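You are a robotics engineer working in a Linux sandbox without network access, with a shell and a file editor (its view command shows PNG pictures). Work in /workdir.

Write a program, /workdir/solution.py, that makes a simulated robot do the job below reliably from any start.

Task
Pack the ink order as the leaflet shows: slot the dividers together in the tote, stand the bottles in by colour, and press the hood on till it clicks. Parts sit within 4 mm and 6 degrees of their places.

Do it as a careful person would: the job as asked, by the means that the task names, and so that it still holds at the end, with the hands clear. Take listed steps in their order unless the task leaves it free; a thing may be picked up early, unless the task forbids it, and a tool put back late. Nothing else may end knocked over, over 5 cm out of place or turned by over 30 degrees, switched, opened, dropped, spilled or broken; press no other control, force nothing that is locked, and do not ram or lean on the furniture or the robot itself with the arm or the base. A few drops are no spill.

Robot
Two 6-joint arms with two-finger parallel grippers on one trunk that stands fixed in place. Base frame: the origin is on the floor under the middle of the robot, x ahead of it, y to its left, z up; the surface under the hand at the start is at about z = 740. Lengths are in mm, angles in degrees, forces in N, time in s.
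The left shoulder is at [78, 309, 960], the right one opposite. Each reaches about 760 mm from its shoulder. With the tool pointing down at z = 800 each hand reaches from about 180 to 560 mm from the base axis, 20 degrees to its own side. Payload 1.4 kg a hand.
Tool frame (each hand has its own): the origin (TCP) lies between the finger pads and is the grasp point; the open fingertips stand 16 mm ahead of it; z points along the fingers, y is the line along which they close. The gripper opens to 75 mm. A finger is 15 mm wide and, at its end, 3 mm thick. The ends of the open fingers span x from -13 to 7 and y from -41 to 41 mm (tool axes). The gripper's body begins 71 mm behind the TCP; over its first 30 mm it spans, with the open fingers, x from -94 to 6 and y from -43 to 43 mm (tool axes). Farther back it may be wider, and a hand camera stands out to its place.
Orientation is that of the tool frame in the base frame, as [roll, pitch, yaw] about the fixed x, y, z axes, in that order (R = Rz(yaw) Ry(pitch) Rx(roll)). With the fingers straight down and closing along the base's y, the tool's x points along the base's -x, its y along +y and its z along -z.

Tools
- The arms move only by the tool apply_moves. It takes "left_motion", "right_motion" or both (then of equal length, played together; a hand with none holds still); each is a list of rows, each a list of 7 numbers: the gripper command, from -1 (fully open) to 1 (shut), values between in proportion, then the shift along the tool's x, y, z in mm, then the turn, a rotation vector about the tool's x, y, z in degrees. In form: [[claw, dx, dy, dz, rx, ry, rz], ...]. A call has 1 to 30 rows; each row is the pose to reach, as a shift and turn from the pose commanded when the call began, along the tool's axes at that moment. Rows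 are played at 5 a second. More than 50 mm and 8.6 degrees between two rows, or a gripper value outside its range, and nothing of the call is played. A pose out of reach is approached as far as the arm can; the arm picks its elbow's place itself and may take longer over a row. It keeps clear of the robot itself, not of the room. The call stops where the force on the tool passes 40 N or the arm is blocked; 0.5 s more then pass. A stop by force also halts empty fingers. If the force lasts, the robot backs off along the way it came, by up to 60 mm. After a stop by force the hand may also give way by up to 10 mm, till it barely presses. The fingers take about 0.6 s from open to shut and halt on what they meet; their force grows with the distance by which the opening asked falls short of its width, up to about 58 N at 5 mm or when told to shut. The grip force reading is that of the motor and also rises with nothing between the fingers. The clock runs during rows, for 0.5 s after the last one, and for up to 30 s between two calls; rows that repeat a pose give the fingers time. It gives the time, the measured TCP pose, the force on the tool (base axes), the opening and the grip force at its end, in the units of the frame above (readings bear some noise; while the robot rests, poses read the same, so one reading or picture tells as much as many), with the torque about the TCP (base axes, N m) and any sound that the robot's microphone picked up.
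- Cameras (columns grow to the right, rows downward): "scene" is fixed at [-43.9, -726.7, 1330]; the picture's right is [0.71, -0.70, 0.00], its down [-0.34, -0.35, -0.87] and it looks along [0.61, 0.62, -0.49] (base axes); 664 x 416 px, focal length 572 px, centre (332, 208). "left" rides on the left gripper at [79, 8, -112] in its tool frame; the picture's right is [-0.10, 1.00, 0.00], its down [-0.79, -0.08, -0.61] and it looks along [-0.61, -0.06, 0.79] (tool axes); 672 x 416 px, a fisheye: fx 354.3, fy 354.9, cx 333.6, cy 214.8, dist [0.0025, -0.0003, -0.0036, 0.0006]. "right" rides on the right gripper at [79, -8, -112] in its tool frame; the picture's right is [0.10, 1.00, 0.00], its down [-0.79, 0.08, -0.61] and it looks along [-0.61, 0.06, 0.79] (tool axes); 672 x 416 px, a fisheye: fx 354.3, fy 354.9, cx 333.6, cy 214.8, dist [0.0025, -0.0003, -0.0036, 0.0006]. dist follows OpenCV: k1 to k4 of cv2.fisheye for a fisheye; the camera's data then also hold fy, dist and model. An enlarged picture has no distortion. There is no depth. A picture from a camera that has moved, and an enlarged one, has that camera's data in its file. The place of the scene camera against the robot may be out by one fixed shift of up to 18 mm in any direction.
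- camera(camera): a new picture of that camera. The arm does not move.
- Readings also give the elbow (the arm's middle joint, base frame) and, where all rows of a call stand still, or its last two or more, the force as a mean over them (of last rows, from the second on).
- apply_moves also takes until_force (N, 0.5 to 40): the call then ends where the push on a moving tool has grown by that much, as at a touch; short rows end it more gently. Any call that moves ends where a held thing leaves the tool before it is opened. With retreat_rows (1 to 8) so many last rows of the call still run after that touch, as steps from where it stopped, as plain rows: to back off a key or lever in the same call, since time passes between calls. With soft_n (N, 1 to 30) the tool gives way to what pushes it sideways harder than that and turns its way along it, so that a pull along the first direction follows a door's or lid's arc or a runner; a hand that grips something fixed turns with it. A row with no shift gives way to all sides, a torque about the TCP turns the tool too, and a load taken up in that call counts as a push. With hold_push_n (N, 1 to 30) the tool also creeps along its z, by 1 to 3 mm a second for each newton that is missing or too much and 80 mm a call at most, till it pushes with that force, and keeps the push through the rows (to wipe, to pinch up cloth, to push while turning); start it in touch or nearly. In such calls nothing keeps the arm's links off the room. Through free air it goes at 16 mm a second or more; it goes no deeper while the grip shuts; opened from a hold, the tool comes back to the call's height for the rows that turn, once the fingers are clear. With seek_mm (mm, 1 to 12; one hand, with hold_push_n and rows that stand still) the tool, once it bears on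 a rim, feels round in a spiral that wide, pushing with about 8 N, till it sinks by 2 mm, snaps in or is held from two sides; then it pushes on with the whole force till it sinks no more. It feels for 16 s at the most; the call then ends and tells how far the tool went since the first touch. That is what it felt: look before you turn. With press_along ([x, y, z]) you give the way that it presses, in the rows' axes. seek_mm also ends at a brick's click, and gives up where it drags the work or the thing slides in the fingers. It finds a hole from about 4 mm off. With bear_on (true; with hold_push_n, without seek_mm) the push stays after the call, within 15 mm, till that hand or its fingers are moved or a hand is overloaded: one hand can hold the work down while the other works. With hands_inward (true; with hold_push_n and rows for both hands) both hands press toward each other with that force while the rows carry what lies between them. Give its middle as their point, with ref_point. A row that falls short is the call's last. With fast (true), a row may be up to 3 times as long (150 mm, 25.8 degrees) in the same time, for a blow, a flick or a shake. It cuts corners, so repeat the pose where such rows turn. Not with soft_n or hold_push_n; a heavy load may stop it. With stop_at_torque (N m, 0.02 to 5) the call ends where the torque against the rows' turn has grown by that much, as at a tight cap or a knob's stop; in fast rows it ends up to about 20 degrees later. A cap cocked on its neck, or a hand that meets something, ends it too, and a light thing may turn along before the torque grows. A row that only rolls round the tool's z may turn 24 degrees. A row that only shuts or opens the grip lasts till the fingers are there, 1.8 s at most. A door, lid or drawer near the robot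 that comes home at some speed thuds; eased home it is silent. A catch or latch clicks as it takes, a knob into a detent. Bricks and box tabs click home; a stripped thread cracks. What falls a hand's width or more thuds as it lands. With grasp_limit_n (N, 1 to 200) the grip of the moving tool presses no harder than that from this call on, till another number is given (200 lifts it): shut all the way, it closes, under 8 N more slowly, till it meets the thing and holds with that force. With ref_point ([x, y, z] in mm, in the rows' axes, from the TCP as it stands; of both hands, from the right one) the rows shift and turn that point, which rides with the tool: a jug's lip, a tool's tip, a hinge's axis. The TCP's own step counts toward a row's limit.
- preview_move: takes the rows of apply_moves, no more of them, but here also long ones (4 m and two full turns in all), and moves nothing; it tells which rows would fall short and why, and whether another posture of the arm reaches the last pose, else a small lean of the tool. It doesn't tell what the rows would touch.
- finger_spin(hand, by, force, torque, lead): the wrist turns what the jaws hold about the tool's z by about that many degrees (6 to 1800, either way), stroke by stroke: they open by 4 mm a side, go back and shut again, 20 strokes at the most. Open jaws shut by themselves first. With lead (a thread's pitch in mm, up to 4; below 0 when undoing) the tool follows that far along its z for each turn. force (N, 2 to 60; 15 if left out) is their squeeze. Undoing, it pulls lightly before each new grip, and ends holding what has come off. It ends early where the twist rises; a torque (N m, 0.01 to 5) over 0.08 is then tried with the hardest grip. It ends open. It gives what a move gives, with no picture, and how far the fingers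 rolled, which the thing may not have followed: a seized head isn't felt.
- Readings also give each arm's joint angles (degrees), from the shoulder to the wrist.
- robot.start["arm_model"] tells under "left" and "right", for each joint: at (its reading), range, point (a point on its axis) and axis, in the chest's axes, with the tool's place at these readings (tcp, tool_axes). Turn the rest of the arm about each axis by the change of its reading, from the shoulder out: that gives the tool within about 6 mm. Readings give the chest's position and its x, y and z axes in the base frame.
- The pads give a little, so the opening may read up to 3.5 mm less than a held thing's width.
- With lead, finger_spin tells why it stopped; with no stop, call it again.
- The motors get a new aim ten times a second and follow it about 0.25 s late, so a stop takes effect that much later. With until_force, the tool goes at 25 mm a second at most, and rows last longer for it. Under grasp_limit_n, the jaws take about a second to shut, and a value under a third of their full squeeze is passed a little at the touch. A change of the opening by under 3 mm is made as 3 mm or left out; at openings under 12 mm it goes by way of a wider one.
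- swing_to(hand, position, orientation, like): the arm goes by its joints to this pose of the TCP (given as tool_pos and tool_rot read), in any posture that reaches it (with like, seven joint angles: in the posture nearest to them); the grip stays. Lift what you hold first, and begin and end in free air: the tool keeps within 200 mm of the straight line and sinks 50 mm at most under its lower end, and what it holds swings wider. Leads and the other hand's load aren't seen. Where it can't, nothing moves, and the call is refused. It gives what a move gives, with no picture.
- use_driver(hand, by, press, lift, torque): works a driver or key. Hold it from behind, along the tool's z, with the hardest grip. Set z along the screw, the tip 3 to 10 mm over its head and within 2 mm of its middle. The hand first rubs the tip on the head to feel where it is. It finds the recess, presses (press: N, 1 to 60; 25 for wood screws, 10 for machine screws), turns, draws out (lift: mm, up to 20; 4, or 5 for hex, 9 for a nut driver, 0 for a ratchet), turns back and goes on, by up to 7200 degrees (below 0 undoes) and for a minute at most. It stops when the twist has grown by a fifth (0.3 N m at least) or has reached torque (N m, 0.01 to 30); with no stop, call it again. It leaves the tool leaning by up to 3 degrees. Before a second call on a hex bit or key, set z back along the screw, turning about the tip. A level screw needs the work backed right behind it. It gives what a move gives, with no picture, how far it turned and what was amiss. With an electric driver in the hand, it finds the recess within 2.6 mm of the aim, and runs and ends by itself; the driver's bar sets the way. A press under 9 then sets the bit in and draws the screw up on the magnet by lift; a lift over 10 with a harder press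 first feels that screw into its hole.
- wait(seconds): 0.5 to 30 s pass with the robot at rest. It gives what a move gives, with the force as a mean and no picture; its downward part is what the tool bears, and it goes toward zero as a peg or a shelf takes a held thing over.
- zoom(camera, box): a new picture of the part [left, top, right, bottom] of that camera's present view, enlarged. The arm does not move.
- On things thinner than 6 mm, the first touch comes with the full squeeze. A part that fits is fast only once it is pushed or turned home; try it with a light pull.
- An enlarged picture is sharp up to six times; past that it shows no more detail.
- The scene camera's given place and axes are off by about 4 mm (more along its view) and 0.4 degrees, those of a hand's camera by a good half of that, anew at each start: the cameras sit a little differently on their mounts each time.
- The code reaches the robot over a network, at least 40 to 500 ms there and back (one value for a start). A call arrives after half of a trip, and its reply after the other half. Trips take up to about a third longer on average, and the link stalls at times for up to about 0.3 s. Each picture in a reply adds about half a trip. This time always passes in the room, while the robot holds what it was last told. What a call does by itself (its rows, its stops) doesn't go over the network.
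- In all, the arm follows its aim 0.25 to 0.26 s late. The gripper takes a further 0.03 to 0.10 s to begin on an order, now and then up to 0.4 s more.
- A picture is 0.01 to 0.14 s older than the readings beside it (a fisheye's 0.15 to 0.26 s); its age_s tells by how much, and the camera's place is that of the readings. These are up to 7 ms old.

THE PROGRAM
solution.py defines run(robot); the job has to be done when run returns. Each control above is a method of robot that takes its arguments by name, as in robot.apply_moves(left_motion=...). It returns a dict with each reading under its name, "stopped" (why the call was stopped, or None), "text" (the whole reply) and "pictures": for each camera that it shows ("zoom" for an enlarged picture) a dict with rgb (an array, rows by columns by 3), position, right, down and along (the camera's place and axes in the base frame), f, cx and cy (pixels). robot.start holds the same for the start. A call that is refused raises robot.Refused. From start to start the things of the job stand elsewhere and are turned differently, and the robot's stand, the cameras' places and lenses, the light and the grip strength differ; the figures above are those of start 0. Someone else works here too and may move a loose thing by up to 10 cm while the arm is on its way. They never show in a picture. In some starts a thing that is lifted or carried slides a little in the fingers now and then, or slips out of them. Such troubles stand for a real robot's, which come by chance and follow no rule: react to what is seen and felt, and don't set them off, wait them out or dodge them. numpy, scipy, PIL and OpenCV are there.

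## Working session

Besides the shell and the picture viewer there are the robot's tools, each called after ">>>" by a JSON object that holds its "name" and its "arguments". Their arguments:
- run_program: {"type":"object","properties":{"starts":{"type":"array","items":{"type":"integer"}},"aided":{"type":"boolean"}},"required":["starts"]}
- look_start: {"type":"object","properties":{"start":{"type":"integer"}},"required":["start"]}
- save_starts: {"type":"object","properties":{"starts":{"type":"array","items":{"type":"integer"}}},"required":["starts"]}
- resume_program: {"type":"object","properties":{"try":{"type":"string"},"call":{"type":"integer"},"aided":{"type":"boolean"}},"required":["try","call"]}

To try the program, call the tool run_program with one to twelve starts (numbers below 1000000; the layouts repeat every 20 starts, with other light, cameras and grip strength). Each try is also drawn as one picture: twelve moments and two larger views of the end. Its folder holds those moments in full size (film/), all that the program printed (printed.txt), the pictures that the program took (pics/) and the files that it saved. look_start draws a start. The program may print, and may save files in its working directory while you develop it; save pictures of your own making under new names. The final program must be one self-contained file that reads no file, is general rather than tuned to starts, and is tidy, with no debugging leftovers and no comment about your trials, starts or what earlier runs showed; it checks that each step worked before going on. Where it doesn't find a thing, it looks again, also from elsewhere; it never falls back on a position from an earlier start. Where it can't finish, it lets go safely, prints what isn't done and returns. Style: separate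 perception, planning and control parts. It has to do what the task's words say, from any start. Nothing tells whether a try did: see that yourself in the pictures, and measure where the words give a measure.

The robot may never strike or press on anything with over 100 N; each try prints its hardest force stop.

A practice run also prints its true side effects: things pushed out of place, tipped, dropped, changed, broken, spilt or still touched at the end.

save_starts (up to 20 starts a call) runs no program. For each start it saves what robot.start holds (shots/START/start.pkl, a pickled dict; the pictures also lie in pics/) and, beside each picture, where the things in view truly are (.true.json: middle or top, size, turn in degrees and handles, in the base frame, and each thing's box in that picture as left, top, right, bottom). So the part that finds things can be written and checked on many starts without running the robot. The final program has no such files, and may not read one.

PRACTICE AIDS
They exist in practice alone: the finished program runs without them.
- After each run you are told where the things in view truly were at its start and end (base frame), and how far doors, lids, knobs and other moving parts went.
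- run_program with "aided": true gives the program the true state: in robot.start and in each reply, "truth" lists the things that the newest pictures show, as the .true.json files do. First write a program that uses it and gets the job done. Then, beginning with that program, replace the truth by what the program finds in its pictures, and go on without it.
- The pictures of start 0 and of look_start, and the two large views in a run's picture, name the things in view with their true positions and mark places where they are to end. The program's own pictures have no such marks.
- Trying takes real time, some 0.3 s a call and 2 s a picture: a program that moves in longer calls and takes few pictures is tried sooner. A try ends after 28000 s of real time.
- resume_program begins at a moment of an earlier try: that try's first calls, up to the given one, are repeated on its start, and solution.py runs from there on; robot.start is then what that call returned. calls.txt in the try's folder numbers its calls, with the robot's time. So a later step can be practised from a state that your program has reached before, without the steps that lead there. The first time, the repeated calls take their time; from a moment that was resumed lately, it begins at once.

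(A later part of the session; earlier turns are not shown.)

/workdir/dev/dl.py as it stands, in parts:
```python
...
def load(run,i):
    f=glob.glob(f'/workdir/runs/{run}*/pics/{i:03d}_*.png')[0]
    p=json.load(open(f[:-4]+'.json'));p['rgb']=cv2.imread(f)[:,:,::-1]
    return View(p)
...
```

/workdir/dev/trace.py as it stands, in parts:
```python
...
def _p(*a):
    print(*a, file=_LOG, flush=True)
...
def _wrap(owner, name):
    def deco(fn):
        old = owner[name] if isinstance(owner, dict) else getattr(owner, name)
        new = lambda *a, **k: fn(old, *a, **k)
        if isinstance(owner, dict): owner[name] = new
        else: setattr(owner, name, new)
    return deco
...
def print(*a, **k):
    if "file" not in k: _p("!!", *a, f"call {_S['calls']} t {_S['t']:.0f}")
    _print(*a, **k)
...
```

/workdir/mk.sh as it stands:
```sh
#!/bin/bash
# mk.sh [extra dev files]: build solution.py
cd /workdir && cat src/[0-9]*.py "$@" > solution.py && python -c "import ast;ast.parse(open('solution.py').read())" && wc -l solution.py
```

View /workdir/tmp/m.png

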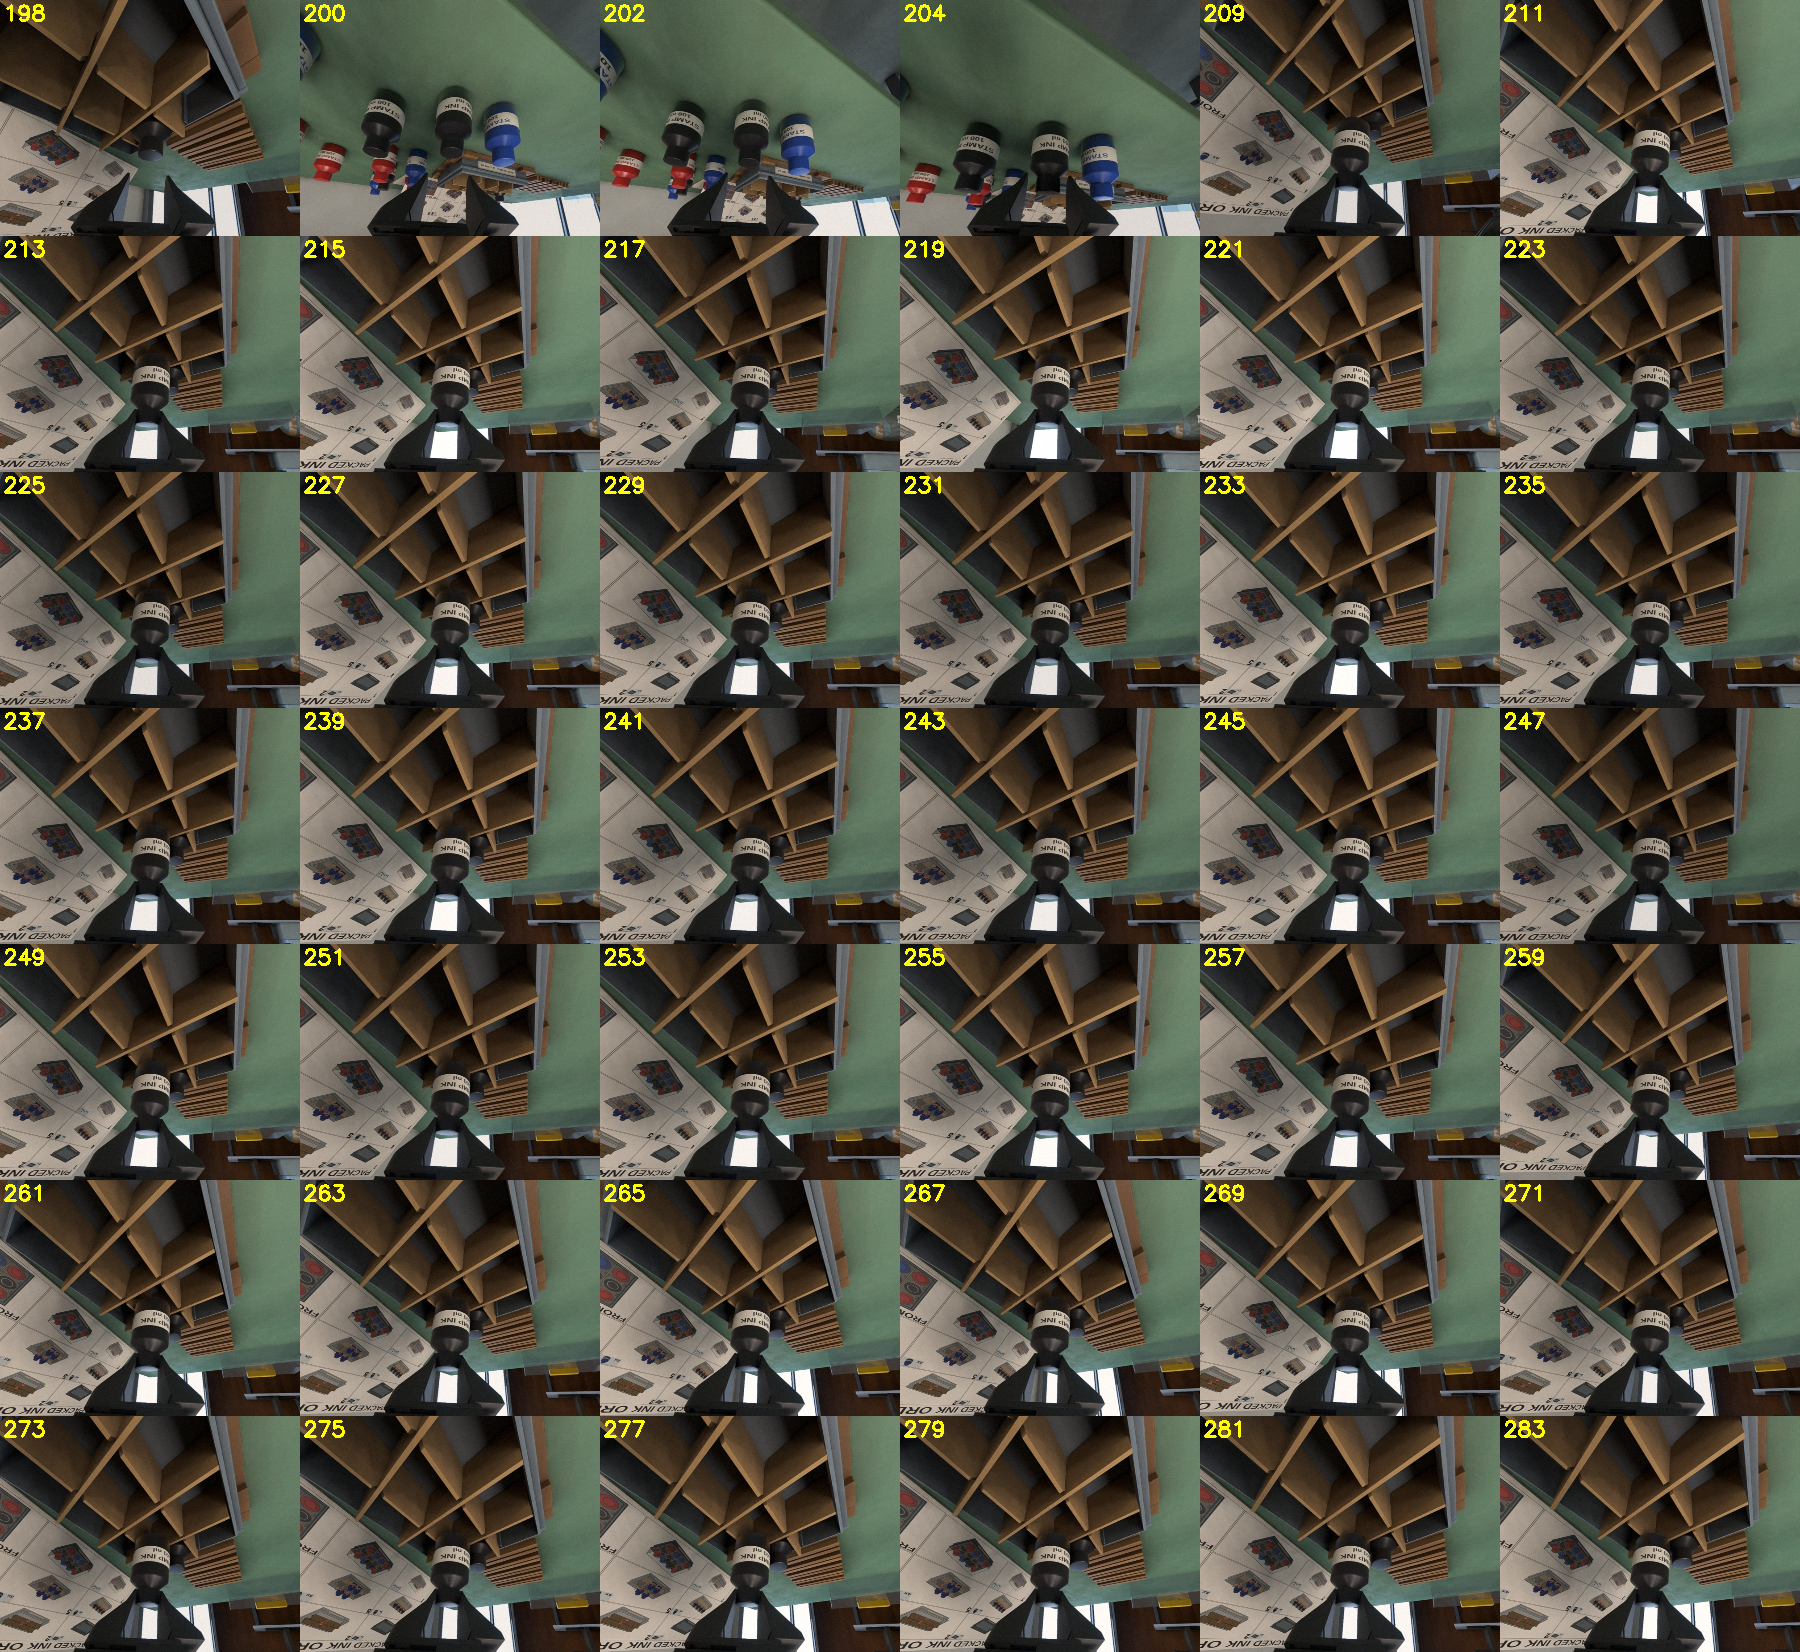

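```bash
cd /workdir && cat > dev/cut.py <<'EOF'

# ---- dev: end after the black bottles ----
@_wrap(Job, "steps")
def _(old, self):
    return old(self)[:7]
@_wrap(Hand, "_call")
def _(old, self, control, **k):
    r = old(self, control, **k)
    if "position" in k or "reach" in r["text"] or r.get("stopped"): _p("   CALL", {a: b for a, b in k.items() if "motion" not in a}, "\n", r["text"])
    return r
EOF
./mk.sh dev/trace.py dev/cut.py
```

```text
2517 solution.py
```

>>> {"name": "run_program", "arguments": {"starts": [242,262], "aided": true}}

```text
start 242: the program ran to its end; ended at 632 s after 321 calls; force stops 0; side effects: none; picture: runs/039_start242/film.png
truly, at the start (base frame, mm): short divider middle [525.0, 161.0, 782.0], turned -2.0 degrees; short divider middle [526.0, 199.0, 782.0], turned -2.0 degrees; short divider middle [527.0, 237.0, 782.0], turned -2.0 degrees; long divider middle [528.0, 275.0, 782.0], turned -2.0 degrees; long divider middle [529.0, 313.0, 782.0], turned -2.0 degrees; red ink bottle middle [515.0, -264.0, 791.0], turned -90.0 degrees; blue ink bottle middle [335.0, -121.0, 791.0], turned -94.0 degrees; blue ink bottle middle [341.0, -345.0, 791.0], turned -48.0 degrees; red ink bottle middle [594.0, -191.0, 791.0], turned -17.0 degrees; black ink bottle middle [344.0, -187.0, 791.0], turned -13.0 degrees; black ink bottle middle [385.0, -263.0, 791.0], turned 24.0 degrees; black ink bottle middle [420.0, -379.0, 791.0], turned 40.0 degrees; black ink bottle middle [598.0, -260.0, 791.0], turned 83.0 degrees; red ink bottle middle [495.0, -414.0, 791.0], turned 110.0 degrees; blue ink bottle middle [691.0, -286.0, 791.0], turned 92.0 degrees; blue ink bottle middle [508.0, -200.0, 791.0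], turned 111.0 degrees
truly, at the end (base frame, mm): short divider middle [536.0, 42.0, 784.0], turned 0.0 degrees; short divider middle [536.0, -8.0, 784.0], turned 0.0 degrees; short divider middle [536.0, -59.0, 784.0], turned 0.0 degrees; long divider middle [560.0, -8.0, 784.0], turned -90.0 degrees; long divider middle [510.0, -8.0, 784.0], turned -90.0 degrees; red ink bottle middle [515.0, -264.0, 791.0], turned -90.0 degrees; blue ink bottle middle [335.0, -121.0, 791.0], turned -94.0 degrees; blue ink bottle middle [341.0, -345.0, 791.0], turned -48.0 degrees; red ink bottle middle [594.0, -191.0, 791.0], turned -17.0 degrees; black ink bottle middle [536.0, 18.0, 799.0], turned 11.0 degrees; black ink bottle middle [535.0, -83.0, 799.0], turned 31.0 degrees; black ink bottle middle [537.0, 68.0, 799.0], turned 89.0 degrees; black ink bottle middle [537.0, -32.0, 799.0], turned 143.0 degrees; red ink bottle middle [495.0, -414.0, 791.0], turned 110.0 degrees; blue ink bottle middle [691.0, -286.0, 791.0], turned 92.0 degrees; blue ink bottle middle [508.0, -200.0, 791.0], turned 111.0 degrees
The order is packed.
calls 322 t 631.6 cpu 124

start 262: the program ran to its end; ended at 589 s after 288 calls; force stops 0; side effects: none; picture: runs/039_start262/film.png
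truly, at the start (base frame, mm): short divider middle [525.0, 161.0, 782.0], turned -2.0 degrees; short divider middle [526.0, 199.0, 782.0], turned -2.0 degrees; short divider middle [527.0, 237.0, 782.0], turned -2.0 degrees; long divider middle [528.0, 275.0, 782.0], turned -2.0 degrees; long divider middle [529.0, 313.0, 782.0], turned -2.0 degrees; red ink bottle middle [515.0, -264.0, 791.0], turned -90.0 degrees; blue ink bottle middle [335.0, -121.0, 791.0], turned -94.0 degrees; blue ink bottle middle [341.0, -345.0, 791.0], turned -48.0 degrees; red ink bottle middle [594.0, -191.0, 791.0], turned -17.0 degrees; black ink bottle middle [344.0, -187.0, 791.0], turned -13.0 degrees; black ink bottle middle [385.0, -263.0, 791.0], turned 24.0 degrees; black ink bottle middle [420.0, -379.0, 791.0], turned 40.0 degrees; black ink bottle middle [598.0, -260.0, 791.0], turned 83.0 degrees; red ink bottle middle [495.0, -414.0, 791.0], turned 110.0 degrees; blue ink bottle middle [691.0, -286.0, 791.0], turned 92.0 degrees; blue ink bottle middle [508.0, -200.0, 791.0], turned 111.0 degrees
truly, at the end (base frame, mm): short divider middle [534.0, 41.0, 784.0], turned 0.0 degrees; short divider middle [534.0, -9.0, 784.0], turned 0.0 degrees; short divider middle [534.0, -59.0, 784.0], turned 0.0 degrees; long divider middle [560.0, -9.0, 784.0], turned -90.0 degrees; long divider middle [510.0, -9.0, 784.0], turned -90.0 degrees; red ink bottle middle [515.0, -264.0, 791.0], turned -90.0 degrees; blue ink bottle middle [335.0, -121.0, 791.0], turned -94.0 degrees; blue ink bottle middle [341.0, -345.0, 791.0], turned -48.0 degrees; red ink bottle middle [594.0, -191.0, 791.0], turned -17.0 degrees; black ink bottle middle [535.0, 15.0, 799.0], turned 8.0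 degrees; black ink bottle middle [535.0, -83.0, 799.0], turned 79.0 degrees; black ink bottle middle [535.0, 67.0, 799.0], turned 92.0 degrees; black ink bottle middle [534.0, -35.0, 799.0], turned 149.0 degrees; red ink bottle middle [495.0, -414.0, 791.0], turned 110.0 degrees; blue ink bottle middle [691.0, -286.0, 791.0], turned 92.0 degrees; blue ink bottle middle [508.0, -200.0, 791.0], turned 111.0 degrees
The order is packed.
calls 289 t 588.9 cpu 108
```

```bash
cd /workdir && grep -n "CALL" runs/039_start*/log.txt; grep -n -A30 "CALL" runs/039_start242/log.txt | cut -c1-260 | head -150; grep -n "plan \|== set_bottle\|stands" runs/039_start242/log.txt
```

```text
101: plan long divider left g-70 lean35 cost28 from[510 278] to[544 -2 748] tilt0
185: plan long divider left g-25 lean35 cost14 from[529 315] to[499 -10 748] tilt0
253: plan short divider left g-60 lean25 cost28 from[529 230] to[524 -60 748] tilt0
332: plan short divider left g-60 lean25 cost28 from[528 190] to[526 -13 748] tilt0
396: plan short divider left g-60 lean23 cost27 from[517 158] to[526 37 748] tilt0
497: plan black bottle right g0 lean40 cost25 from[410 -382] to[526 61 748] tilt0
542:== set_bottle call 174 t 364
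612:  stands bla 0 [0 75] [0.5 2.1 0.3]
613: plan black bottle right g0 lean35 cost23 from[335 -190] to[526 12 748] tilt0
662:== set_bottle call 209 t 428
740:  stands bla 0 [0 25] [0.3 1.9 0.4]
741: plan black bottle right g0 lean33 cost23 from[590 -264] to[526 -38 748] tilt0
790:== set_bottle call 246 t 494
844:  stands bla 0 [0 -25] [1.1 3.4 0.5]
845: plan plan_centring black bottle right g0 lean33 cost41 from[527 -35] to[527 -35 748] tilt0
858:== set_bottle call 267 t 533
920:  stands bla 1 [0 -25] [0.9 1.9 0.5]
921: plan black bottle right g0 lean23 cost22 from[375 -267] to[526 -88 748] tilt0
962:== set_bottle call 298 t 587
1040:  stands bla 0 [0 -75] [-1.3 0.7 0.2]
```

```bash
cd /workdir && sed -n 613,740p runs/039_start242/log.txt | cut -c1-220; grep -l "out of reach" runs/03[2-7]*/log.txt; grep -h "out of reach" runs/03[2-7]*/log.txt | cut -c1-330 | head -30
```

```text
 plan black bottle right g0 lean35 cost23 from[335 -190] to[526 12 748] tilt0
== take_bottle black bottle call 193 t 393
    play right c194 t401 n26 dq[-16.10 -63.95 87.88 -20.52 2.21 2.62] lag[-0.13 -0.61 0.52 -0.46 0.23 0.43] b127 z142.0 F[1 0 0] w43.9 
    look right pic92 f301
      fit rack s0.67 n147 d[-5.5 0.5 -4.1 0.0 -1.2 -0.1] 0.1s
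    play right c196 t403 n4 dq[1.09 -0.18 2.24 -1.67 0.08 0.41] lag[-0.16 0.33 0.18 0.03 -0.20 0.14] b129 z133.2 F[0 -1 1] w43.9 
   step want[0.23 -0.00 2.15 -1.47 -0.00 0.16] got[1.09 -0.18 2.24 -1.67 0.08 0.41]
    look right pic93 f301
      fit rack s0.68 n150 d[1.9 2.1 -0.3 0.1 -1.1 0.1] 0.1s
  steer True left[1.5 -2.3 0.8 0.5 -0.6 0.5]
    play right c198 t406 n6 dq[-0.33 7.39 6.34 -13.70 0.65 0.45] lag[-0.36 0.11 0.36 0.01 -0.11 0.07] b135 z88.6 F[-1 0 0] w43.9 
    look right pic94 f301
      fit rack s0.63 n153 d[2.0 -1.5 -0.0 -0.2 -1.1 -0.1] 0.1s
  steer True left[-2.4 -0.1 -2.0 -0.4 -0.6 -0.2]
    play right c200 t408 n2 dq[-0.01 -0.55 -0.42 -0.84 -0.06 0.05] lag[-0.34 0.65 0.78 0.86 -0.05 0.03] b135 z94.9 F[-0 -1 4] w24.8 
== take_bottle done: black bottle in tote frame [-197.4 -178.5 -4.5 0.0 -0.0 20.2] base [328.0 -191.3 735.5]
    play right c201 t412 n13 dq[-0.07 -13.56 -19.62 33.17 -0.14 -0.29] lag[-0.05 -0.87 -0.87 -0.23 -0.14 0.09] b115 z213.3 F[0 0 -2] w24.8 
    play right c202 t417 n24 dq[10.84 64.62 -82.99 18.52 -5.48 -7.39] lag[0.21 0.30 -0.45 -0.56 -0.41 -0.38] b32 z223.9 F[3 2 0] w24.8 
    look right pic95 f301
      fit tote s0.53 n998 d[-0.3 1.1 -0.1 -0.0 -0.3 0.2] 0.6s
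      fit bottle s0.43 n133 d[0.2 -1.0 1.7 0.3 -0.1 0.0] 0.1s
      fit bottle s0.40 n134 d[0.1 -1.2 6.4 0.3 -0.1 0.0] 0.1s
      fit bottle s0.39 n139 d[1.2 -0.3 -2.7 0.2 -0.6 0.0] 0.1s
  gate[0 0 0] land[-9.8 -0.6 46.7 1.0 4.7 -0.1]
    play right c204 t421 n7 dq[-0.08 4.33 0.60 -2.10 -1.85 -3.26] lag[0.01 0.61 -1.03 -0.62 -0.44 -0.40] b33 z182.7 F[-1 -0 -1] w24.8 
   step want[-0.00 4.65 -0.00 -1.76 -1.80 -3.20] got[-0.08 4.33 0.60 -2.10 -1.85 -3.26]
    look right pic96 f301
      fit tote s0.54 n986 d[0.1 -0.8 -0.9 -0.0 -0.3 -0.3] 0.6s
      fit bottle s0.57 n132 d[7.6 0.4 4.3 0.9 -4.4 0.0] 0.1s
      fit bottle s0.31 n136 d[3.5 -1.1 -0.5 -0.8 -1.9 -0.0] 0.1s
      fit bottle s0.32 n139 d[1.0 -0.6 -2.5 -0.2 -0.6 0.0] 0.1s
  gate[0 0 0] land[6.8 2.4 9.0 1.2 -1.0 3.6]
    play right c206 t425 n4 dq[0.01 -0.01 0.08 1.34 0.06 -1.83] lag[-0.08 -0.36 -0.51 -0.07 -0.20 -0.59] b33 z181.0 F[2 2 -0] w24.8 
   step want[-0.00 -0.00 -0.00 1.35 -0.00 -1.98] got[0.01 -0.01 0.08 1.34 0.06 -1.83]
    look right pic97 f301
      fit tote s0.54 n1058 d[-0.1 -0.2 1.0 -0.1 -0.4 -0.3] 0.6s
      fit bottle s0.60 n131 d[6.5 0.2 0.7 0.4 -3.8 0.0] 0.1s
      fit bottle s0.43 n131 d[2.9 -1.0 1.9 0.1 -1.8 0.0] 0.1s
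      fit bottle s0.33 n133 d[4.8 -0.1 0.7 0.2 -2.8 0.0] 0.1s
  gate[0 0 0] land[-0.9 0.3 6.6 -0.2 0.7 5.2]
    play right c208 t428 n3 dq[0.04 1.07 0.46 -0.29 -0.09 -0.10] lag[-0.11 0.75 -0.88 -0.12 -0.05 0.02] b34 z167.9 F[-3 -2 -2] w24.8 
   step want[0.00 1.45 0.00 0.00 0.00 0.00] got[0.04 1.07 0.46 -0.29 -0.09 -0.10]
    look right pic98 f301
      fit tote s0.54 n1071 d[-0.7 0.7 -0.8 -0.1 -0.3 -0.1] 0.6s
      fit bottle s0.58 n120 d[6.3 0.1 0.3 0.5 -3.7 0.0] 0.1s
      fit bottle s0.58 n124 d[8.6 0.4 4.0 0.7 -5.2 0.0] 0.1s
      fit bottle s0.40 n120 d[1.2 -1.5 6.1 -0.4 -0.7 0.0] 0.1s
  gate[0 0 0] land[-1.4 0.2 -4.4 -0.3 0.8 5.3]
  enter True
== set_bottle call 209 t 428
    play right c210 t434 n17 dq[-0.35 -0.46 13.54 -14.12 -0.55 -0.01] lag[-0.16 0.78 0.65 -1.86 -0.34 0.07] b47 z114.8 F[1 0 4] w24.8 
    look right pic99 f301
      fit tote s0.56 n862 d[0.6 -1.0 -0.1 -0.2 -0.4 -0.2] 0.6s
      fit bottle s0.26 n51 d[2.2 -0.2 -1.6 -0.1 -1.3 0.0] 0.1s
      fit bottle s0.35 n52 d[-1.2 -1.6 -1.4 -0.5 0.8 0.0] 0.1s
      fit bottle s0.44 n53 d[1.8 -0.6 1.8 0.1 -1.1 0.0] 0.1s
  gate[0 0 0] land[-8.0 0.3 5.9 0.0 3.4 0.1]
    play right c212 t437 n4 dq[0.03 -0.04 -0.03 0.07 0.05 0.35] lag[-0.10 -0.33 -0.38 -2.45 -0.19 0.78] b47 z115.7 F[-3 -3 -2] w24.8 
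   step want[-0.00 -0.00 -0.00 -1.60 -0.00 0.80] got[0.03 -0.04 -0.03 0.07 0.05 0.35]
    look right pic100 f301
      fit tote s0.57 n851 d[-0.3 0.9 0.8 0.0 -0.2 -0.1] 0.6s
      fit bottle s0.25 n50 d[2.5 0.1 -1.2 0.3 -1.5 0.0] 0.0s
      fit bottle s0.40 n52 d[-0.9 -1.7 -1.3 -0.6 0.6 0.0] 0.1s
      fit bottle s0.46 n50 d[2.8 -0.8 2.0 -0.2 -1.6 0.0] 0.1s
  gate[0 0 0] land[-7.1 0.4 6.0 -0.1 2.9 -0.1]
    play right c214 t440 n3 dq[-0.04 0.05 -0.19 0.02 0.09 0.31] lag[-0.03 -0.42 -0.23 -3.86 -0.24 0.68] b47 z115.7 F[1 1 -1] w24.8 
   step want[-0.00 -0.00 -0.00 -1.42 -0.00 0.66] got[-0.04 0.05 -0.19 0.02 0.09 0.31]
    look right pic101 f301
      fit tote s0.56 n852 d[0.9 0.4 1.0 -0.2 -0.2 -0.1] 0.5s
      fit bottle s0.26 n49 d[2.6 0.1 -1.3 0.3 -1.5 0.0] 0.0s
      fit bottle s0.39 n51 d[0.2 -1.9 -1.2 -0.6 -0.1 0.0] 0.0s
      fit bottle s0.41 n52 d[2.1 -0.6 1.9 -0.0 -1.2 0.0] 0.1s
  gate[0 0 0] land[-7.7 0.7 5.9 0.2 3.3 -0.4]
    play right c216 t442 n3 dq[-0.02 -0.04 0.12 -0.19 0.02 0.48] lag[-0.05 -0.33 -0.54 -5.19 -0.17 0.40] b47 z115.2 F[-2 -1 -0] w24.8 
   step want[-0.00 -0.00 -0.00 -1.54 -0.00 0.55] got[-0.02 -0.04 0.12 -0.19 0.02 0.48]
    look right pic102 f301
      fit tote s0.58 n891 d[0.1 0.4 0.5 -0.3 0.0 0.1] 0.5s
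      fit bottle s0.23 n51 d[1.9 0.5 -1.1 0.7 -1.1 0.0] 0.1s
      fit bottle s0.38 n49 d[0.7 -1.1 -1.9 -0.3 -0.3 0.0] 0.0s
      fit bottle s0.43 n51 d[0.6 -0.3 1.4 0.3 -0.3 0.0] 0.1s
  gate[0 0 0] land[-8.4 1.9 5.3 0.7 4.0 -0.8]
    play right c218 t446 n4 dq[0.02 0.07 -0.01 -0.16 0.08 -0.14] lag[-0.09 -0.44 -0.40 -6.70 -0.23 0.06] b47 z114.7 F[-5 -3 -0] w24.8 
   step want[-0.00 -0.00 -0.00 -1.70 -0.00 -0.00] got[0.02 0.07 -0.01 -0.16 0.08 -0.14]
    look right pic103 f301
      fit tote s0.56 n895 d[0.6 0.9 -0.0 -0.4 0.1 0.2] 0.6s
      fit bottle s0.25 n53 d[1.6 0.3 -1.2 0.4 -0.9 0.0] 0.1s
      fit bottle s0.38 n49 d[-0.2 -2.1 -1.0 -0.7 0.2 0.0] 0.0s
      fit bottle s0.41 n51 d[0.4 -0.1 1.3 0.4 -0.2 0.0] 0.0s
  gate[0 0 0] land[-8.4 2.0 5.3 0.7 4.1 -0.8]
    play right c220 t449 n4 dq[0.01 0.01 -0.00 -0.12 0.09 0.02] lag[-0.08 -0.38 -0.42 -8.25 -0.23 -0.09] b47 z115.1 F[-6 -4 3] w24.8 
   step want[-0.00 -0.00 -0.00 -1.70 -0.00 -0.00] got[0.01 0.01 -0.00 -0.12 0.09 0.02]
    look right pic104 f301
      fit tote s0.56 n886 d[0.6 0.9 0.4 -0.4 0.0 0.0] 0.6s
      fit bottle s0.26 n51 d[0.6 0.1 -0.9 0.3 -0.3 0.0] 0.1s
      fit bottle s0.40 n51 d[0.3 -1.8 -1.0 -0.6 -0.1 0.0] 0.0s
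      fit bottle s0.42 n53 d[1.9 -0.7 1.9 -0.2 -1.1 0.0] 0.0s
  gate[0 0 0] land[-6.9 1.4 5.6 0.1 3.2 -0.8]
    play right c222 t452 n3 dq[-0.01 -0.01 0.04 -0.03 -0.01 -0.01] lag[-0.06 -0.36 -0.46 -9.59 -0.14 -0.07] b47 z114.8 F[-8 -4 1] w24.8 
   step want[-0.00 -0.00 -0.00 -1.39 -0.00 -0.00] got[-0.01 -0.01 0.04 -0.03 -0.01 -0.01]
    look right pic105 f301
      fit tote s0.55 n891 d[-0.1 0.8 0.1 -0.3 0.1 0.0] 0.6s
      fit bottle s0.24 n52 d[0.1 0.5 -0.6 0.6 -0.0 0.0] 0.1s
      fit bottle s0.38 n50 d[-0.5 -2.2 -1.0 -0.8 0.4 0.0] 0.1s
      fit bottle s0.41 n51 d[0.9 -0.5 1.6 -0.1 -0.5 0.0] 0.0s
  gate[0 0 0] land[-8.4 1.2 5.5 0.3 3.7 -0.8]
    play right c224 t455 n2 dq[-0.04 -0.03 0.20 0.15 -0.12 0.02] lag[-0.03 1.10 -0.62 -0.56 -0.02 -0.10] b47 z114.0 F[-2 -1 0] w24.8 
   step want[0.00 0.70 0.00 0.00 0.00 0.00] got[-0.04 -0.03 0.20 0.15 -0.12 0.02]
    look right pic106 f301
      fit tote s0.54 n901 d[-1.8 -0.5 -0.9 -0.2 0.2 -0.0] 0.6s
      fit bottle s0.25 n49 d[1.1 -0.0 -1.3 0.2 -0.7 0.0] 0.1s
      fit bottle s0.39 n51 d[-1.6 -2.0 -1.2 -0.6 1.0 0.0] 0.1s
      fit bottle s0.44 n53 d[0.1 -0.0 1.3 0.6 -0.0 0.0] 0.1s
  gate[0 0 0] land[-9.5 1.7 5.5 1.1 4.2 -0.8]
    play right c226 t457 n2 dq[0.02 0.18 -0.26 0.19 -0.03 -0.07] lag[-0.09 1.61 -0.15 -0.60 -0.11 -0.00] b47 z114.8 F[-1 -1 3] w24.8 
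   step want[0.00 0.70 0.00 0.00 0.00 0.00] got[0.02 0.18 -0.26 0.19 -0.03 -0.07]
    look right pic107 f301
      fit tote s0.53 n893 d[-0.2 0.5 -0.2 -0.1 0.1 0.1] 0.5s
      fit bottle s0.24 n50 d[1.6 -0.0 -1.5 0.1 -0.9 -0.0] 0.1s
      fit bottle s0.42 n52 d[0.6 -0.7 -2.2 -0.1 -0.3 0.0] 0.1s
      fit bottle s0.41 n53 d[-0.1 0.1 1.2 0.5 0.1 0.0] 0.1s
  gate[0 0 0] land[-9.6 1.8 5.4 1.1 4.3 -0.8]
  enter True
    play right c228 t460 n2 dq[-0.03 0.63 -0.09 -0.01 -0.09 0.01] lag[-0.06 0.99 -0.08 -0.56 -0.02 -0.01] b47 z109.8 F[-2 -1 0] w39.8 
    play right c229 t462 n6 dq[0.06 -0.81 -8.81 9.81 0.00 -0.05] lag[-0.13 -1.16 0.21 -0.14 -0.07 -0.03] b38 z154.5 F[0 1 -1] w39.8 
    look right pic108 f301
      fit tote s0.54 n1089 d[-0.6 1.1 2.4 0.0 0.1 0.1] 0.7s
      fit rack s0.49 n69 d[1.6 1.1 0.4 0.0 -0.0 0.0] 0.1s
  stands bla 0 [0 25] [0.3 1.9 0.4]
runs/032_start129/log.txt
runs/033_start134/log.txt
runs/033_start137/log.txt
runs/036_start204/log.txt
    play right c279 t563 n6 dq[-1.27 1.41 7.08 -9.66 0.82 -0.95] lag[-0.44 0.93 1.08 -1.71 0.75 -0.74] b113 z28.4 F[-0 1 1] w37.0  right hand out of reach, approached as far as the arm can: row 5 (row 5: the arm would meet the robot's body; short by 4.0 mm and 0.0 degrees)
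    play right c292 t589 n13 dq[-1.48 -2.61 5.41 -1.38 0.21 -0.65] lag[-1.89 -2.91 4.26 0.07 -0.27 -0.91] b155 z69.5 F[0 1 -1] w38.0  right hand out of reach, approached as far as the arm can: row 8 (row 8: the arm would meet the robot's body; short by 6.0 mm and 0.0 degrees) heard: thud
    play left c427 t791 n6 dq[0.18 2.56 0.84 -3.14 -0.17 0.17] lag[0.40 3.19 -1.56 -2.31 -0.53 0.92] b52 z43.8 F[-1 2 -0] w38.1  left hand out of reach, approached as far as the arm can: row 4 (row 4: the arm would meet the robot's body; short by 8.0 mm and 0.0 degrees)
    play left c429 t792 n5 dq[0.02 0.01 -0.02 -0.00 0.00 0.02] lag[-0.06 2.93 -0.25 -2.89 -1.00 -0.10] b52 z43.8 F[-1 2 1] w38.1  left hand out of reach, approached as far as the arm can: row 1 (row 1: the arm would meet the robot's body; short by 11.0 mm and 1.0 degrees)
    play left c431 t793 n5 dq[0.00 0.01 -0.05 0.03 0.00 0.01] lag[-0.05 2.93 -0.22 -2.89 -0.96 -0.09] b51 z43.9 F[-1 2 -0] w38.1  left hand out of reach, approached as far as the arm can: row 1 (row 1: the arm would meet the robot's body; short by 10.0 mm and 1.0 degrees)
    play left c433 t794 n5 dq[0.01 -0.09 0.19 -0.22 -0.03 0.07] lag[-0.05 3.04 -0.46 -2.65 -0.92 -0.16] b52 z43.9 F[-1 2 0] w38.1  left hand out of reach, approached as far as the arm can: row 1 (row 1: the arm would meet the robot's body; short by 10.0 mm and 1.0 degrees)
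    play right c312 t552 n10 dq[1.49 6.75 8.16 -14.98 0.27 1.87] lag[0.21 5.72 3.10 -8.32 0.27 0.46] b131 z92.1 F[0 -1 1] w39.8  right hand out of reach, approached as far as the arm can: row 7 (row 7: the arm would meet the robot's body; short by 8.0 mm and 0.0 degrees)
    play right c314 t553 n10 dq[0.02 -0.02 0.02 -0.00 -0.00 0.02] lag[0.40 5.91 2.64 -7.26 0.78 0.06] b131 z92.1 F[-1 0 0] w39.8  right hand out of reach, approached as far as the arm can: row 1 (row 1: the arm would meet the robot's body; short by 5.0 mm and 1.0 degrees)
    play right c316 t554 n10 dq[0.01 0.07 -0.07 0.10 -0.01 -0.01] lag[0.40 5.82 2.70 -7.34 0.79 0.09] b131 z92.1 F[0 0 0] w39.8  right hand out of reach, approached as far as the arm can: row 1 (row 1: the arm would meet the robot's body; short by 6.0 mm and 1.0 degrees)
    play right c318 t556 n9 dq[0.00 0.02 0.01 -0.03 0.00 0.00] lag[0.30 17.43 5.92 -22.98 0.02 0.49] b131 z92.0 F[-0 -0 0] w39.8  right hand out of reach, approached as far as the arm can: row 1 (row 1: the arm would meet the robot's body; short by 11.0 mm and 0.0 degrees)
    play right c320 t556 n27 dq[0.00 0.02 0.01 -0.03 0.00 0.00] lag[0.78 14.03 7.78 -20.82 0.95 1.01] b131 z91.9 F[-1 -0 0] w39.8  right hand out of reach, approached as far as the arm can: row 1 (row 1: the arm would meet the robot's body; short by 7.0 mm and 1.0 degrees)
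    play right c322 t558 n27 dq[0.02 0.00 0.03 -0.03 -0.00 0.02] lag[0.75 13.99 7.74 -20.74 0.95 0.98] b131 z91.8 F[0 0 1] w39.8  right hand out of reach, approached as far as the arm can: row 1 (row 1: the arm would meet the robot's body; short by 6.0 mm and 1.0 degrees)
    play right c324 t559 n27 dq[0.00 0.00 0.00 0.00 0.00 0.00] lag[0.77 14.03 7.76 -20.80 0.95 1.00] b131 z91.8 F[-1 -1 1] w39.8  right hand out of reach, approached as far as the arm can: row 1 (row 1: the arm would meet the robot's body; short by 6.0 mm and 1.0 degrees)
```

```bash
cd /workdir && python - <<'EOF'
import glob,json,numpy as np
np.set_printoptions(precision=1,suppress=True,linewidth=200)
for d,a,b in (('runs/038_start242',180,304),('runs/039_start242',160,232)):
    calls=[l.split() for l in open(d+'/calls.txt')]
    z=[int(c[0]) for c in calls if c[-1]=='zoom']
    files=sorted(glob.glob(d+'/pics/*_zoom.json'),key=lambda f:int(f.split('/')[-1].split('_')[0]))
    print(d)
    for c,f in zip(z,files):
        if a<=c<=b:
            j=json.load(open(f));R=np.array([j['right'],j['down'],j['along']]).T
            Rt=np.array([[0.10,1,0],[-.79,.08,-.61],[-.61,.06,.79]]).T
            T=R@np.linalg.inv(Rt);p=np.array(j['position'])-T@[79,-8,-112]
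            print(c,'tcp',p,'z',T[:,2]*100,'y',T[:,1]*100)
EOF
```

```text
runs/038_start242
181 tcp [535.1  80.  858.7] z [ 50.6  41.1 -76.1] y [-59.5  79.7   3.3]
183 tcp [535.6  80.2 858.8] z [ 50.7  41.3 -75.9] y [-59.5  79.7   3.4]
185 tcp [536.1  79.8 858.6] z [ 50.8  41.3 -75.9] y [-59.6  79.6   3.3]
187 tcp [536.3  79.6 858.7] z [ 50.8  41.3 -75.9] y [-59.6  79.6   3.3]
189 tcp [536.5  79.8 858.7] z [ 50.8  41.5 -75.8] y [-60.2  79.2   2.8]
191 tcp [536.7  80.  857.9] z [ 50.8  41.7 -75.6] y [-60.3  79.1   3. ]
193 tcp [535.4  80.3 856.4] z [ 50.4  41.7 -75.9] y [-60.4  79.    3.1]
195 tcp [535.   80.8 856.3] z [ 50.1  41.5 -76.2] y [-60.4  79.    3.1]
198 tcp [537.7  82.5 898.4] z [ 50.8  42.1 -75.4] y [-60.5  79.    3.1]
200 tcp [ 346.7 -182.1  893.6] z [ 58.9  21.7 -78.1] y [-31.5  94.3   2.2]
202 tcp [ 337.9 -183.5  882.9] z [ 57.   22.4 -79.3] y [-33.   93.8   2.6]
204 tcp [ 337.  -184.3  838.6] z [ 57.6  21.9 -79. ] y [-32.   94.2   2.6]
209 tcp [535.2  28.6 972.9] z [ 41.6  48.2 -77.3] y [-75.   65.4   0.3]
211 tcp [538.6  30.3 931.5] z [ 37.9  46.  -80.5] y [-74.9  65.5   2. ]
213 tcp [538.4  32.5 931.8] z [ 35.3  48.8 -80.1] y [-81.2  57.5  -0.9]
215 tcp [537.7  30.7 929.6] z [ 35.2  48.1 -80.6] y [-81.   57.8  -1.1]
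217 tcp [537.9  31.6 930.6] z [ 33.8  49.8 -80.1] y [-84.4  52.7  -3.1]
219 tcp [539.3  33.8 927.2] z [ 34.   50.3 -79.7] y [-84.4  52.6  -2.9]
221 tcp [538.8  32.2 930.3] z [ 35.2  48.8 -80.1] y [-81.1  57.6  -0.7]
223 tcp [539.4  30.2 928.6] z [ 35.6  47.9 -80.4] y [-80.4  58.6  -0.8]
225 tcp [539.6  31.2 927.6] z [ 35.5  48.2 -80.3] y [-80.5  58.5  -0.6]
227 tcp [540.9  32.5 926.8] z [ 35.5  48.5 -80.2] y [-80.6  58.4  -0.6]
229 tcp [544.   34.9 925.9] z [ 36.   49.  -79.6] y [-80.6  58.3  -0.8]
231 tcp [544.1  35.1 927.2] z [ 36.2  49.1 -79.5] y [-80.6  58.3  -0.9]
233 tcp [546.6  36.5 926.5] z [ 36.5  49.3 -79.2] y [-80.6  58.3  -1. ]
235 tcp [547.2  37.1 927.3] z [ 36.4  49.3 -79.3] y [-80.6  58.3  -1. ]
237 tcp [548.1  37.  927.6] z [ 36.3  49.2 -79.4] y [-80.6  58.3  -0.9]
239 tcp [547.7  37.2 927.5] z [ 36.1  49.1 -79.5] y [-80.6  58.3  -0.8]
241 tcp [548.4  37.7 927. ] z [ 35.9  49.  -79.7] y [-80.6  58.3  -0.7]
243 tcp [548.2  38.  927.5] z [ 35.9  49.  -79.7] y [-80.7  58.3  -0.7]
245 tcp [549.   38.1 926.9] z [ 35.9  49.  -79.7] y [-80.6  58.3  -0.6]
247 tcp [549.1  37.7 927.7] z [ 35.8  48.9 -79.8] y [-80.6  58.3  -0.6]
249 tcp [549.8  38.1 927.3] z [ 35.6  48.9 -79.9] y [-80.6  58.4  -0.5]
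251 tcp [549.5  38.7 927.9] z [ 35.7  48.9 -79.8] y [-80.6  58.3  -0.5]
253 tcp [549.7  39.1 927.5] z [ 35.5  48.9 -79.9] y [-80.7  58.2  -0.3]
255 tcp [550.3  39.8 928. ] z [ 35.6  49.  -79.8] y [-80.7  58.2  -0.5]
257 tcp [553.4  41.6 927.4] z [ 36.2  49.5 -79.2] y [-80.7  58.2  -0.7]
259 tcp [538.6  30.1 930.4] z [ 40.7  45.5 -79.4] y [-74.9  65.5  -1. ]
261 tcp [536.3  27.9 927.2] z [ 39.2  44.7 -80.6] y [-74.5  66.    0.2]
263 tcp [539.3  29.9 931.3] z [ 40.6  45.4 -79.6] y [-73.9  66.6   0.1]
265 tcp [540.7  28.4 930.8] z [ 42.2  43.7 -79.7] y [-70.6  70.2   1. ]
267 tcp [540.5  29.1 931.2] z [ 42.4  43.8 -79.5] y [-68.8  71.8   2.7]
269 tcp [540.5  32.9 932.8] z [ 40.   47.5 -78.7] y [-76.2  64.   -0.3]
271 tcp [541.8  31.4 933.1] z [ 41.9  45.6 -78.8] y [-71.5  69.2   1.9]
273 tcp [543.   31.7 927.4] z [ 41.5  45.5 -79. ] y [-71.5  69.2   2.1]
275 tcp [545.4  33.6 927.2] z [ 41.8  45.7 -78.7] y [-71.5  69.2   2. ]
277 tcp [547.3  35.2 927.8] z [ 42.2  45.9 -78.4] y [-71.5  69.1   1.8]
279 tcp [549.6  36.8 927.6] z [ 42.7  46.3 -77.9] y [-71.6  69.1   1.6]
281 tcp [553.2  39.2 927.1] z [ 43.3  46.7 -77.4] y [-71.6  69.1   1.5]
283 tcp [554.7  40.6 927.4] z [ 43.7  46.9 -77. ] y [-71.6  69.1   1.3]
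285 tcp [552.5  44.2 926.2] z [ 51.4  50.4 -69.6] y [-71.6  69.   -3.2]
287 tcp [553.5  45.  925.9] z [ 50.5  50.7 -70.2] y [-72.7  67.8  -3.5]
289 tcp [557.1  50.9 921.8] z [ 48.6  51.5 -70.9] y [-74.6  65.8  -3.5]
291 tcp [560.8  55.1 925. ] z [ 49.8  54.3 -67.9] y [-76.6  63.2  -5.8]
293 tcp [563.5  58.7 921.2] z [ 53.5  56.7 -63. ] y [-74.5  65.8  -4.3]
295 tcp [586.3  72.9 910.4] z [ 58.9  56.5 -58.1] y [-71.5  69.   -5.6]
297 tcp [569.2  60.5 901.7] z [ 61.7  51.8 -59.6] y [-63.7  76.4   0.1]
299 tcp [572.5  64.1 865.7] z [ 60.9  51.3 -60.8] y [-63.8  76.3   0.3]
301 tcp [573.1  65.  856.1] z [ 60.7  51.2 -61.1] y [-63.8  76.4   0.3]
304 tcp [572.2  63.4 890.5] z [ 59.9  49.8 -63.1] y [-63.5  76.6   0. ]
runs/039_start242
161 tcp [ 416.6 -379.9  887.5] z [ 66.9 -12.  -73.7] y [18.3 97.8  0.5]
163 tcp [ 413.8 -384.9  838.8] z [ 66.2 -12.5 -74.2] y [18.7 97.7  0.1]
167 tcp [525.2  74.  967.1] z [ 53.4  43.7 -72.7] y [-62.8  77.2   0.1]
169 tcp [531.5  79.4 932.3] z [ 51.9  42.6 -74.4] y [-62.5  77.5   0.6]
171 tcp [530.   78.2 930. ] z [ 51.3  42.2 -75. ] y [-62.5  77.4   0.6]
173 tcp [529.3  77.5 921.3] z [ 50.5  41.6 -75.9] y [-62.6  77.4   0.6]
175 tcp [531.6  76.1 860.2] z [ 49.9  42.6 -75.8] y [-62.6  77.4   2.1]
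177 tcp [532.8  78.1 856.3] z [ 50.2  42.8 -75.4] y [-62.3  77.5   2.4]
179 tcp [533.   78.9 857.1] z [ 50.3  43.  -75.2] y [-62.9  77.1   1.7]
181 tcp [533.1  80.1 857.4] z [ 50.5  43.1 -75. ] y [-62.6  77.3   2. ]
183 tcp [533.4  79.9 856.9] z [ 50.7  43.1 -74.9] y [-62.4  77.5   2.1]
185 tcp [533.3  79.9 857. ] z [ 50.7  43.  -74.9] y [-62.1  77.7   2.4]
187 tcp [533.2  79.7 856.9] z [ 50.7  43.  -75. ] y [-62.   77.7   2.4]
189 tcp [533.1  79.7 856.1] z [ 50.5  42.9 -75.1] y [-62.1  77.7   2.4]
192 tcp [534.3  80.1 899. ] z [ 50.7  43.1 -74.9] y [-62.2  77.7   2.4]
194 tcp [ 345.7 -183.7  891.6] z [ 58.   21.9 -78.7] y [-32.4  94.1   2.2]
196 tcp [ 337.8 -181.   882.6] z [ 57.   22.6 -79.2] y [-33.5  93.6   2.5]
198 tcp [ 338.1 -184.3  837.2] z [ 57.5  21.4 -79.2] y [-31.9  94.2   2.1]
202 tcp [535.2  27.6 971.9] z [ 48.8  41.  -77.3] y [-62.5  77.4   1.5]
204 tcp [538.3  32.4 930.8] z [ 43.7  41.5 -80.1] y [-67.2  73.4   1.1]
206 tcp [535.1  28.2 927.8] z [ 42.   40.4 -81.5] y [-69.1  71.6  -0.4]
208 tcp [533.8  27.4 915.3] z [ 40.6  39.4 -82.7] y [-69.2  71.5  -0. ]
210 tcp [535.   26.7 860.9] z [ 41.4  40.8 -81.6] y [-69.2  71.5   0.5]
212 tcp [534.8  27.1 861.6] z [ 41.5  40.8 -81.6] y [-69.   71.7   0.6]
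214 tcp [535.   27.  861.9] z [ 41.7  40.7 -81.5] y [-68.5  72.1   0.8]
216 tcp [535.5  27.1 862. ] z [ 41.8  40.8 -81.4] y [-68.   72.6   1.3]
218 tcp [536.2  27.4 862.2] z [ 42.1  40.8 -81.3] y [-68.   72.6   1. ]
220 tcp [536.4  27.5 862.3] z [ 42.3  40.8 -81.1] y [-68.   72.6   0.9]
222 tcp [536.6  27.4 862.2] z [ 42.3  40.8 -81.1] y [-68.   72.6   0.9]
224 tcp [535.4  26.5 860.8] z [ 41.7  40.6 -81.5] y [-68.1  72.6   1.2]
226 tcp [535.3  26.7 860.4] z [ 41.7  40.7 -81.5] y [-68.1  72.5   1.2]
229 tcp [535.7  26.7 899.9] z [ 40.8  40.1 -82.2] y [-68.1  72.5   1.4]
231 tcp [ 600.4 -257.8  884. ] z [ 58.1   1.5 -81.6] y [ 1.3 99.5  2.5]
```

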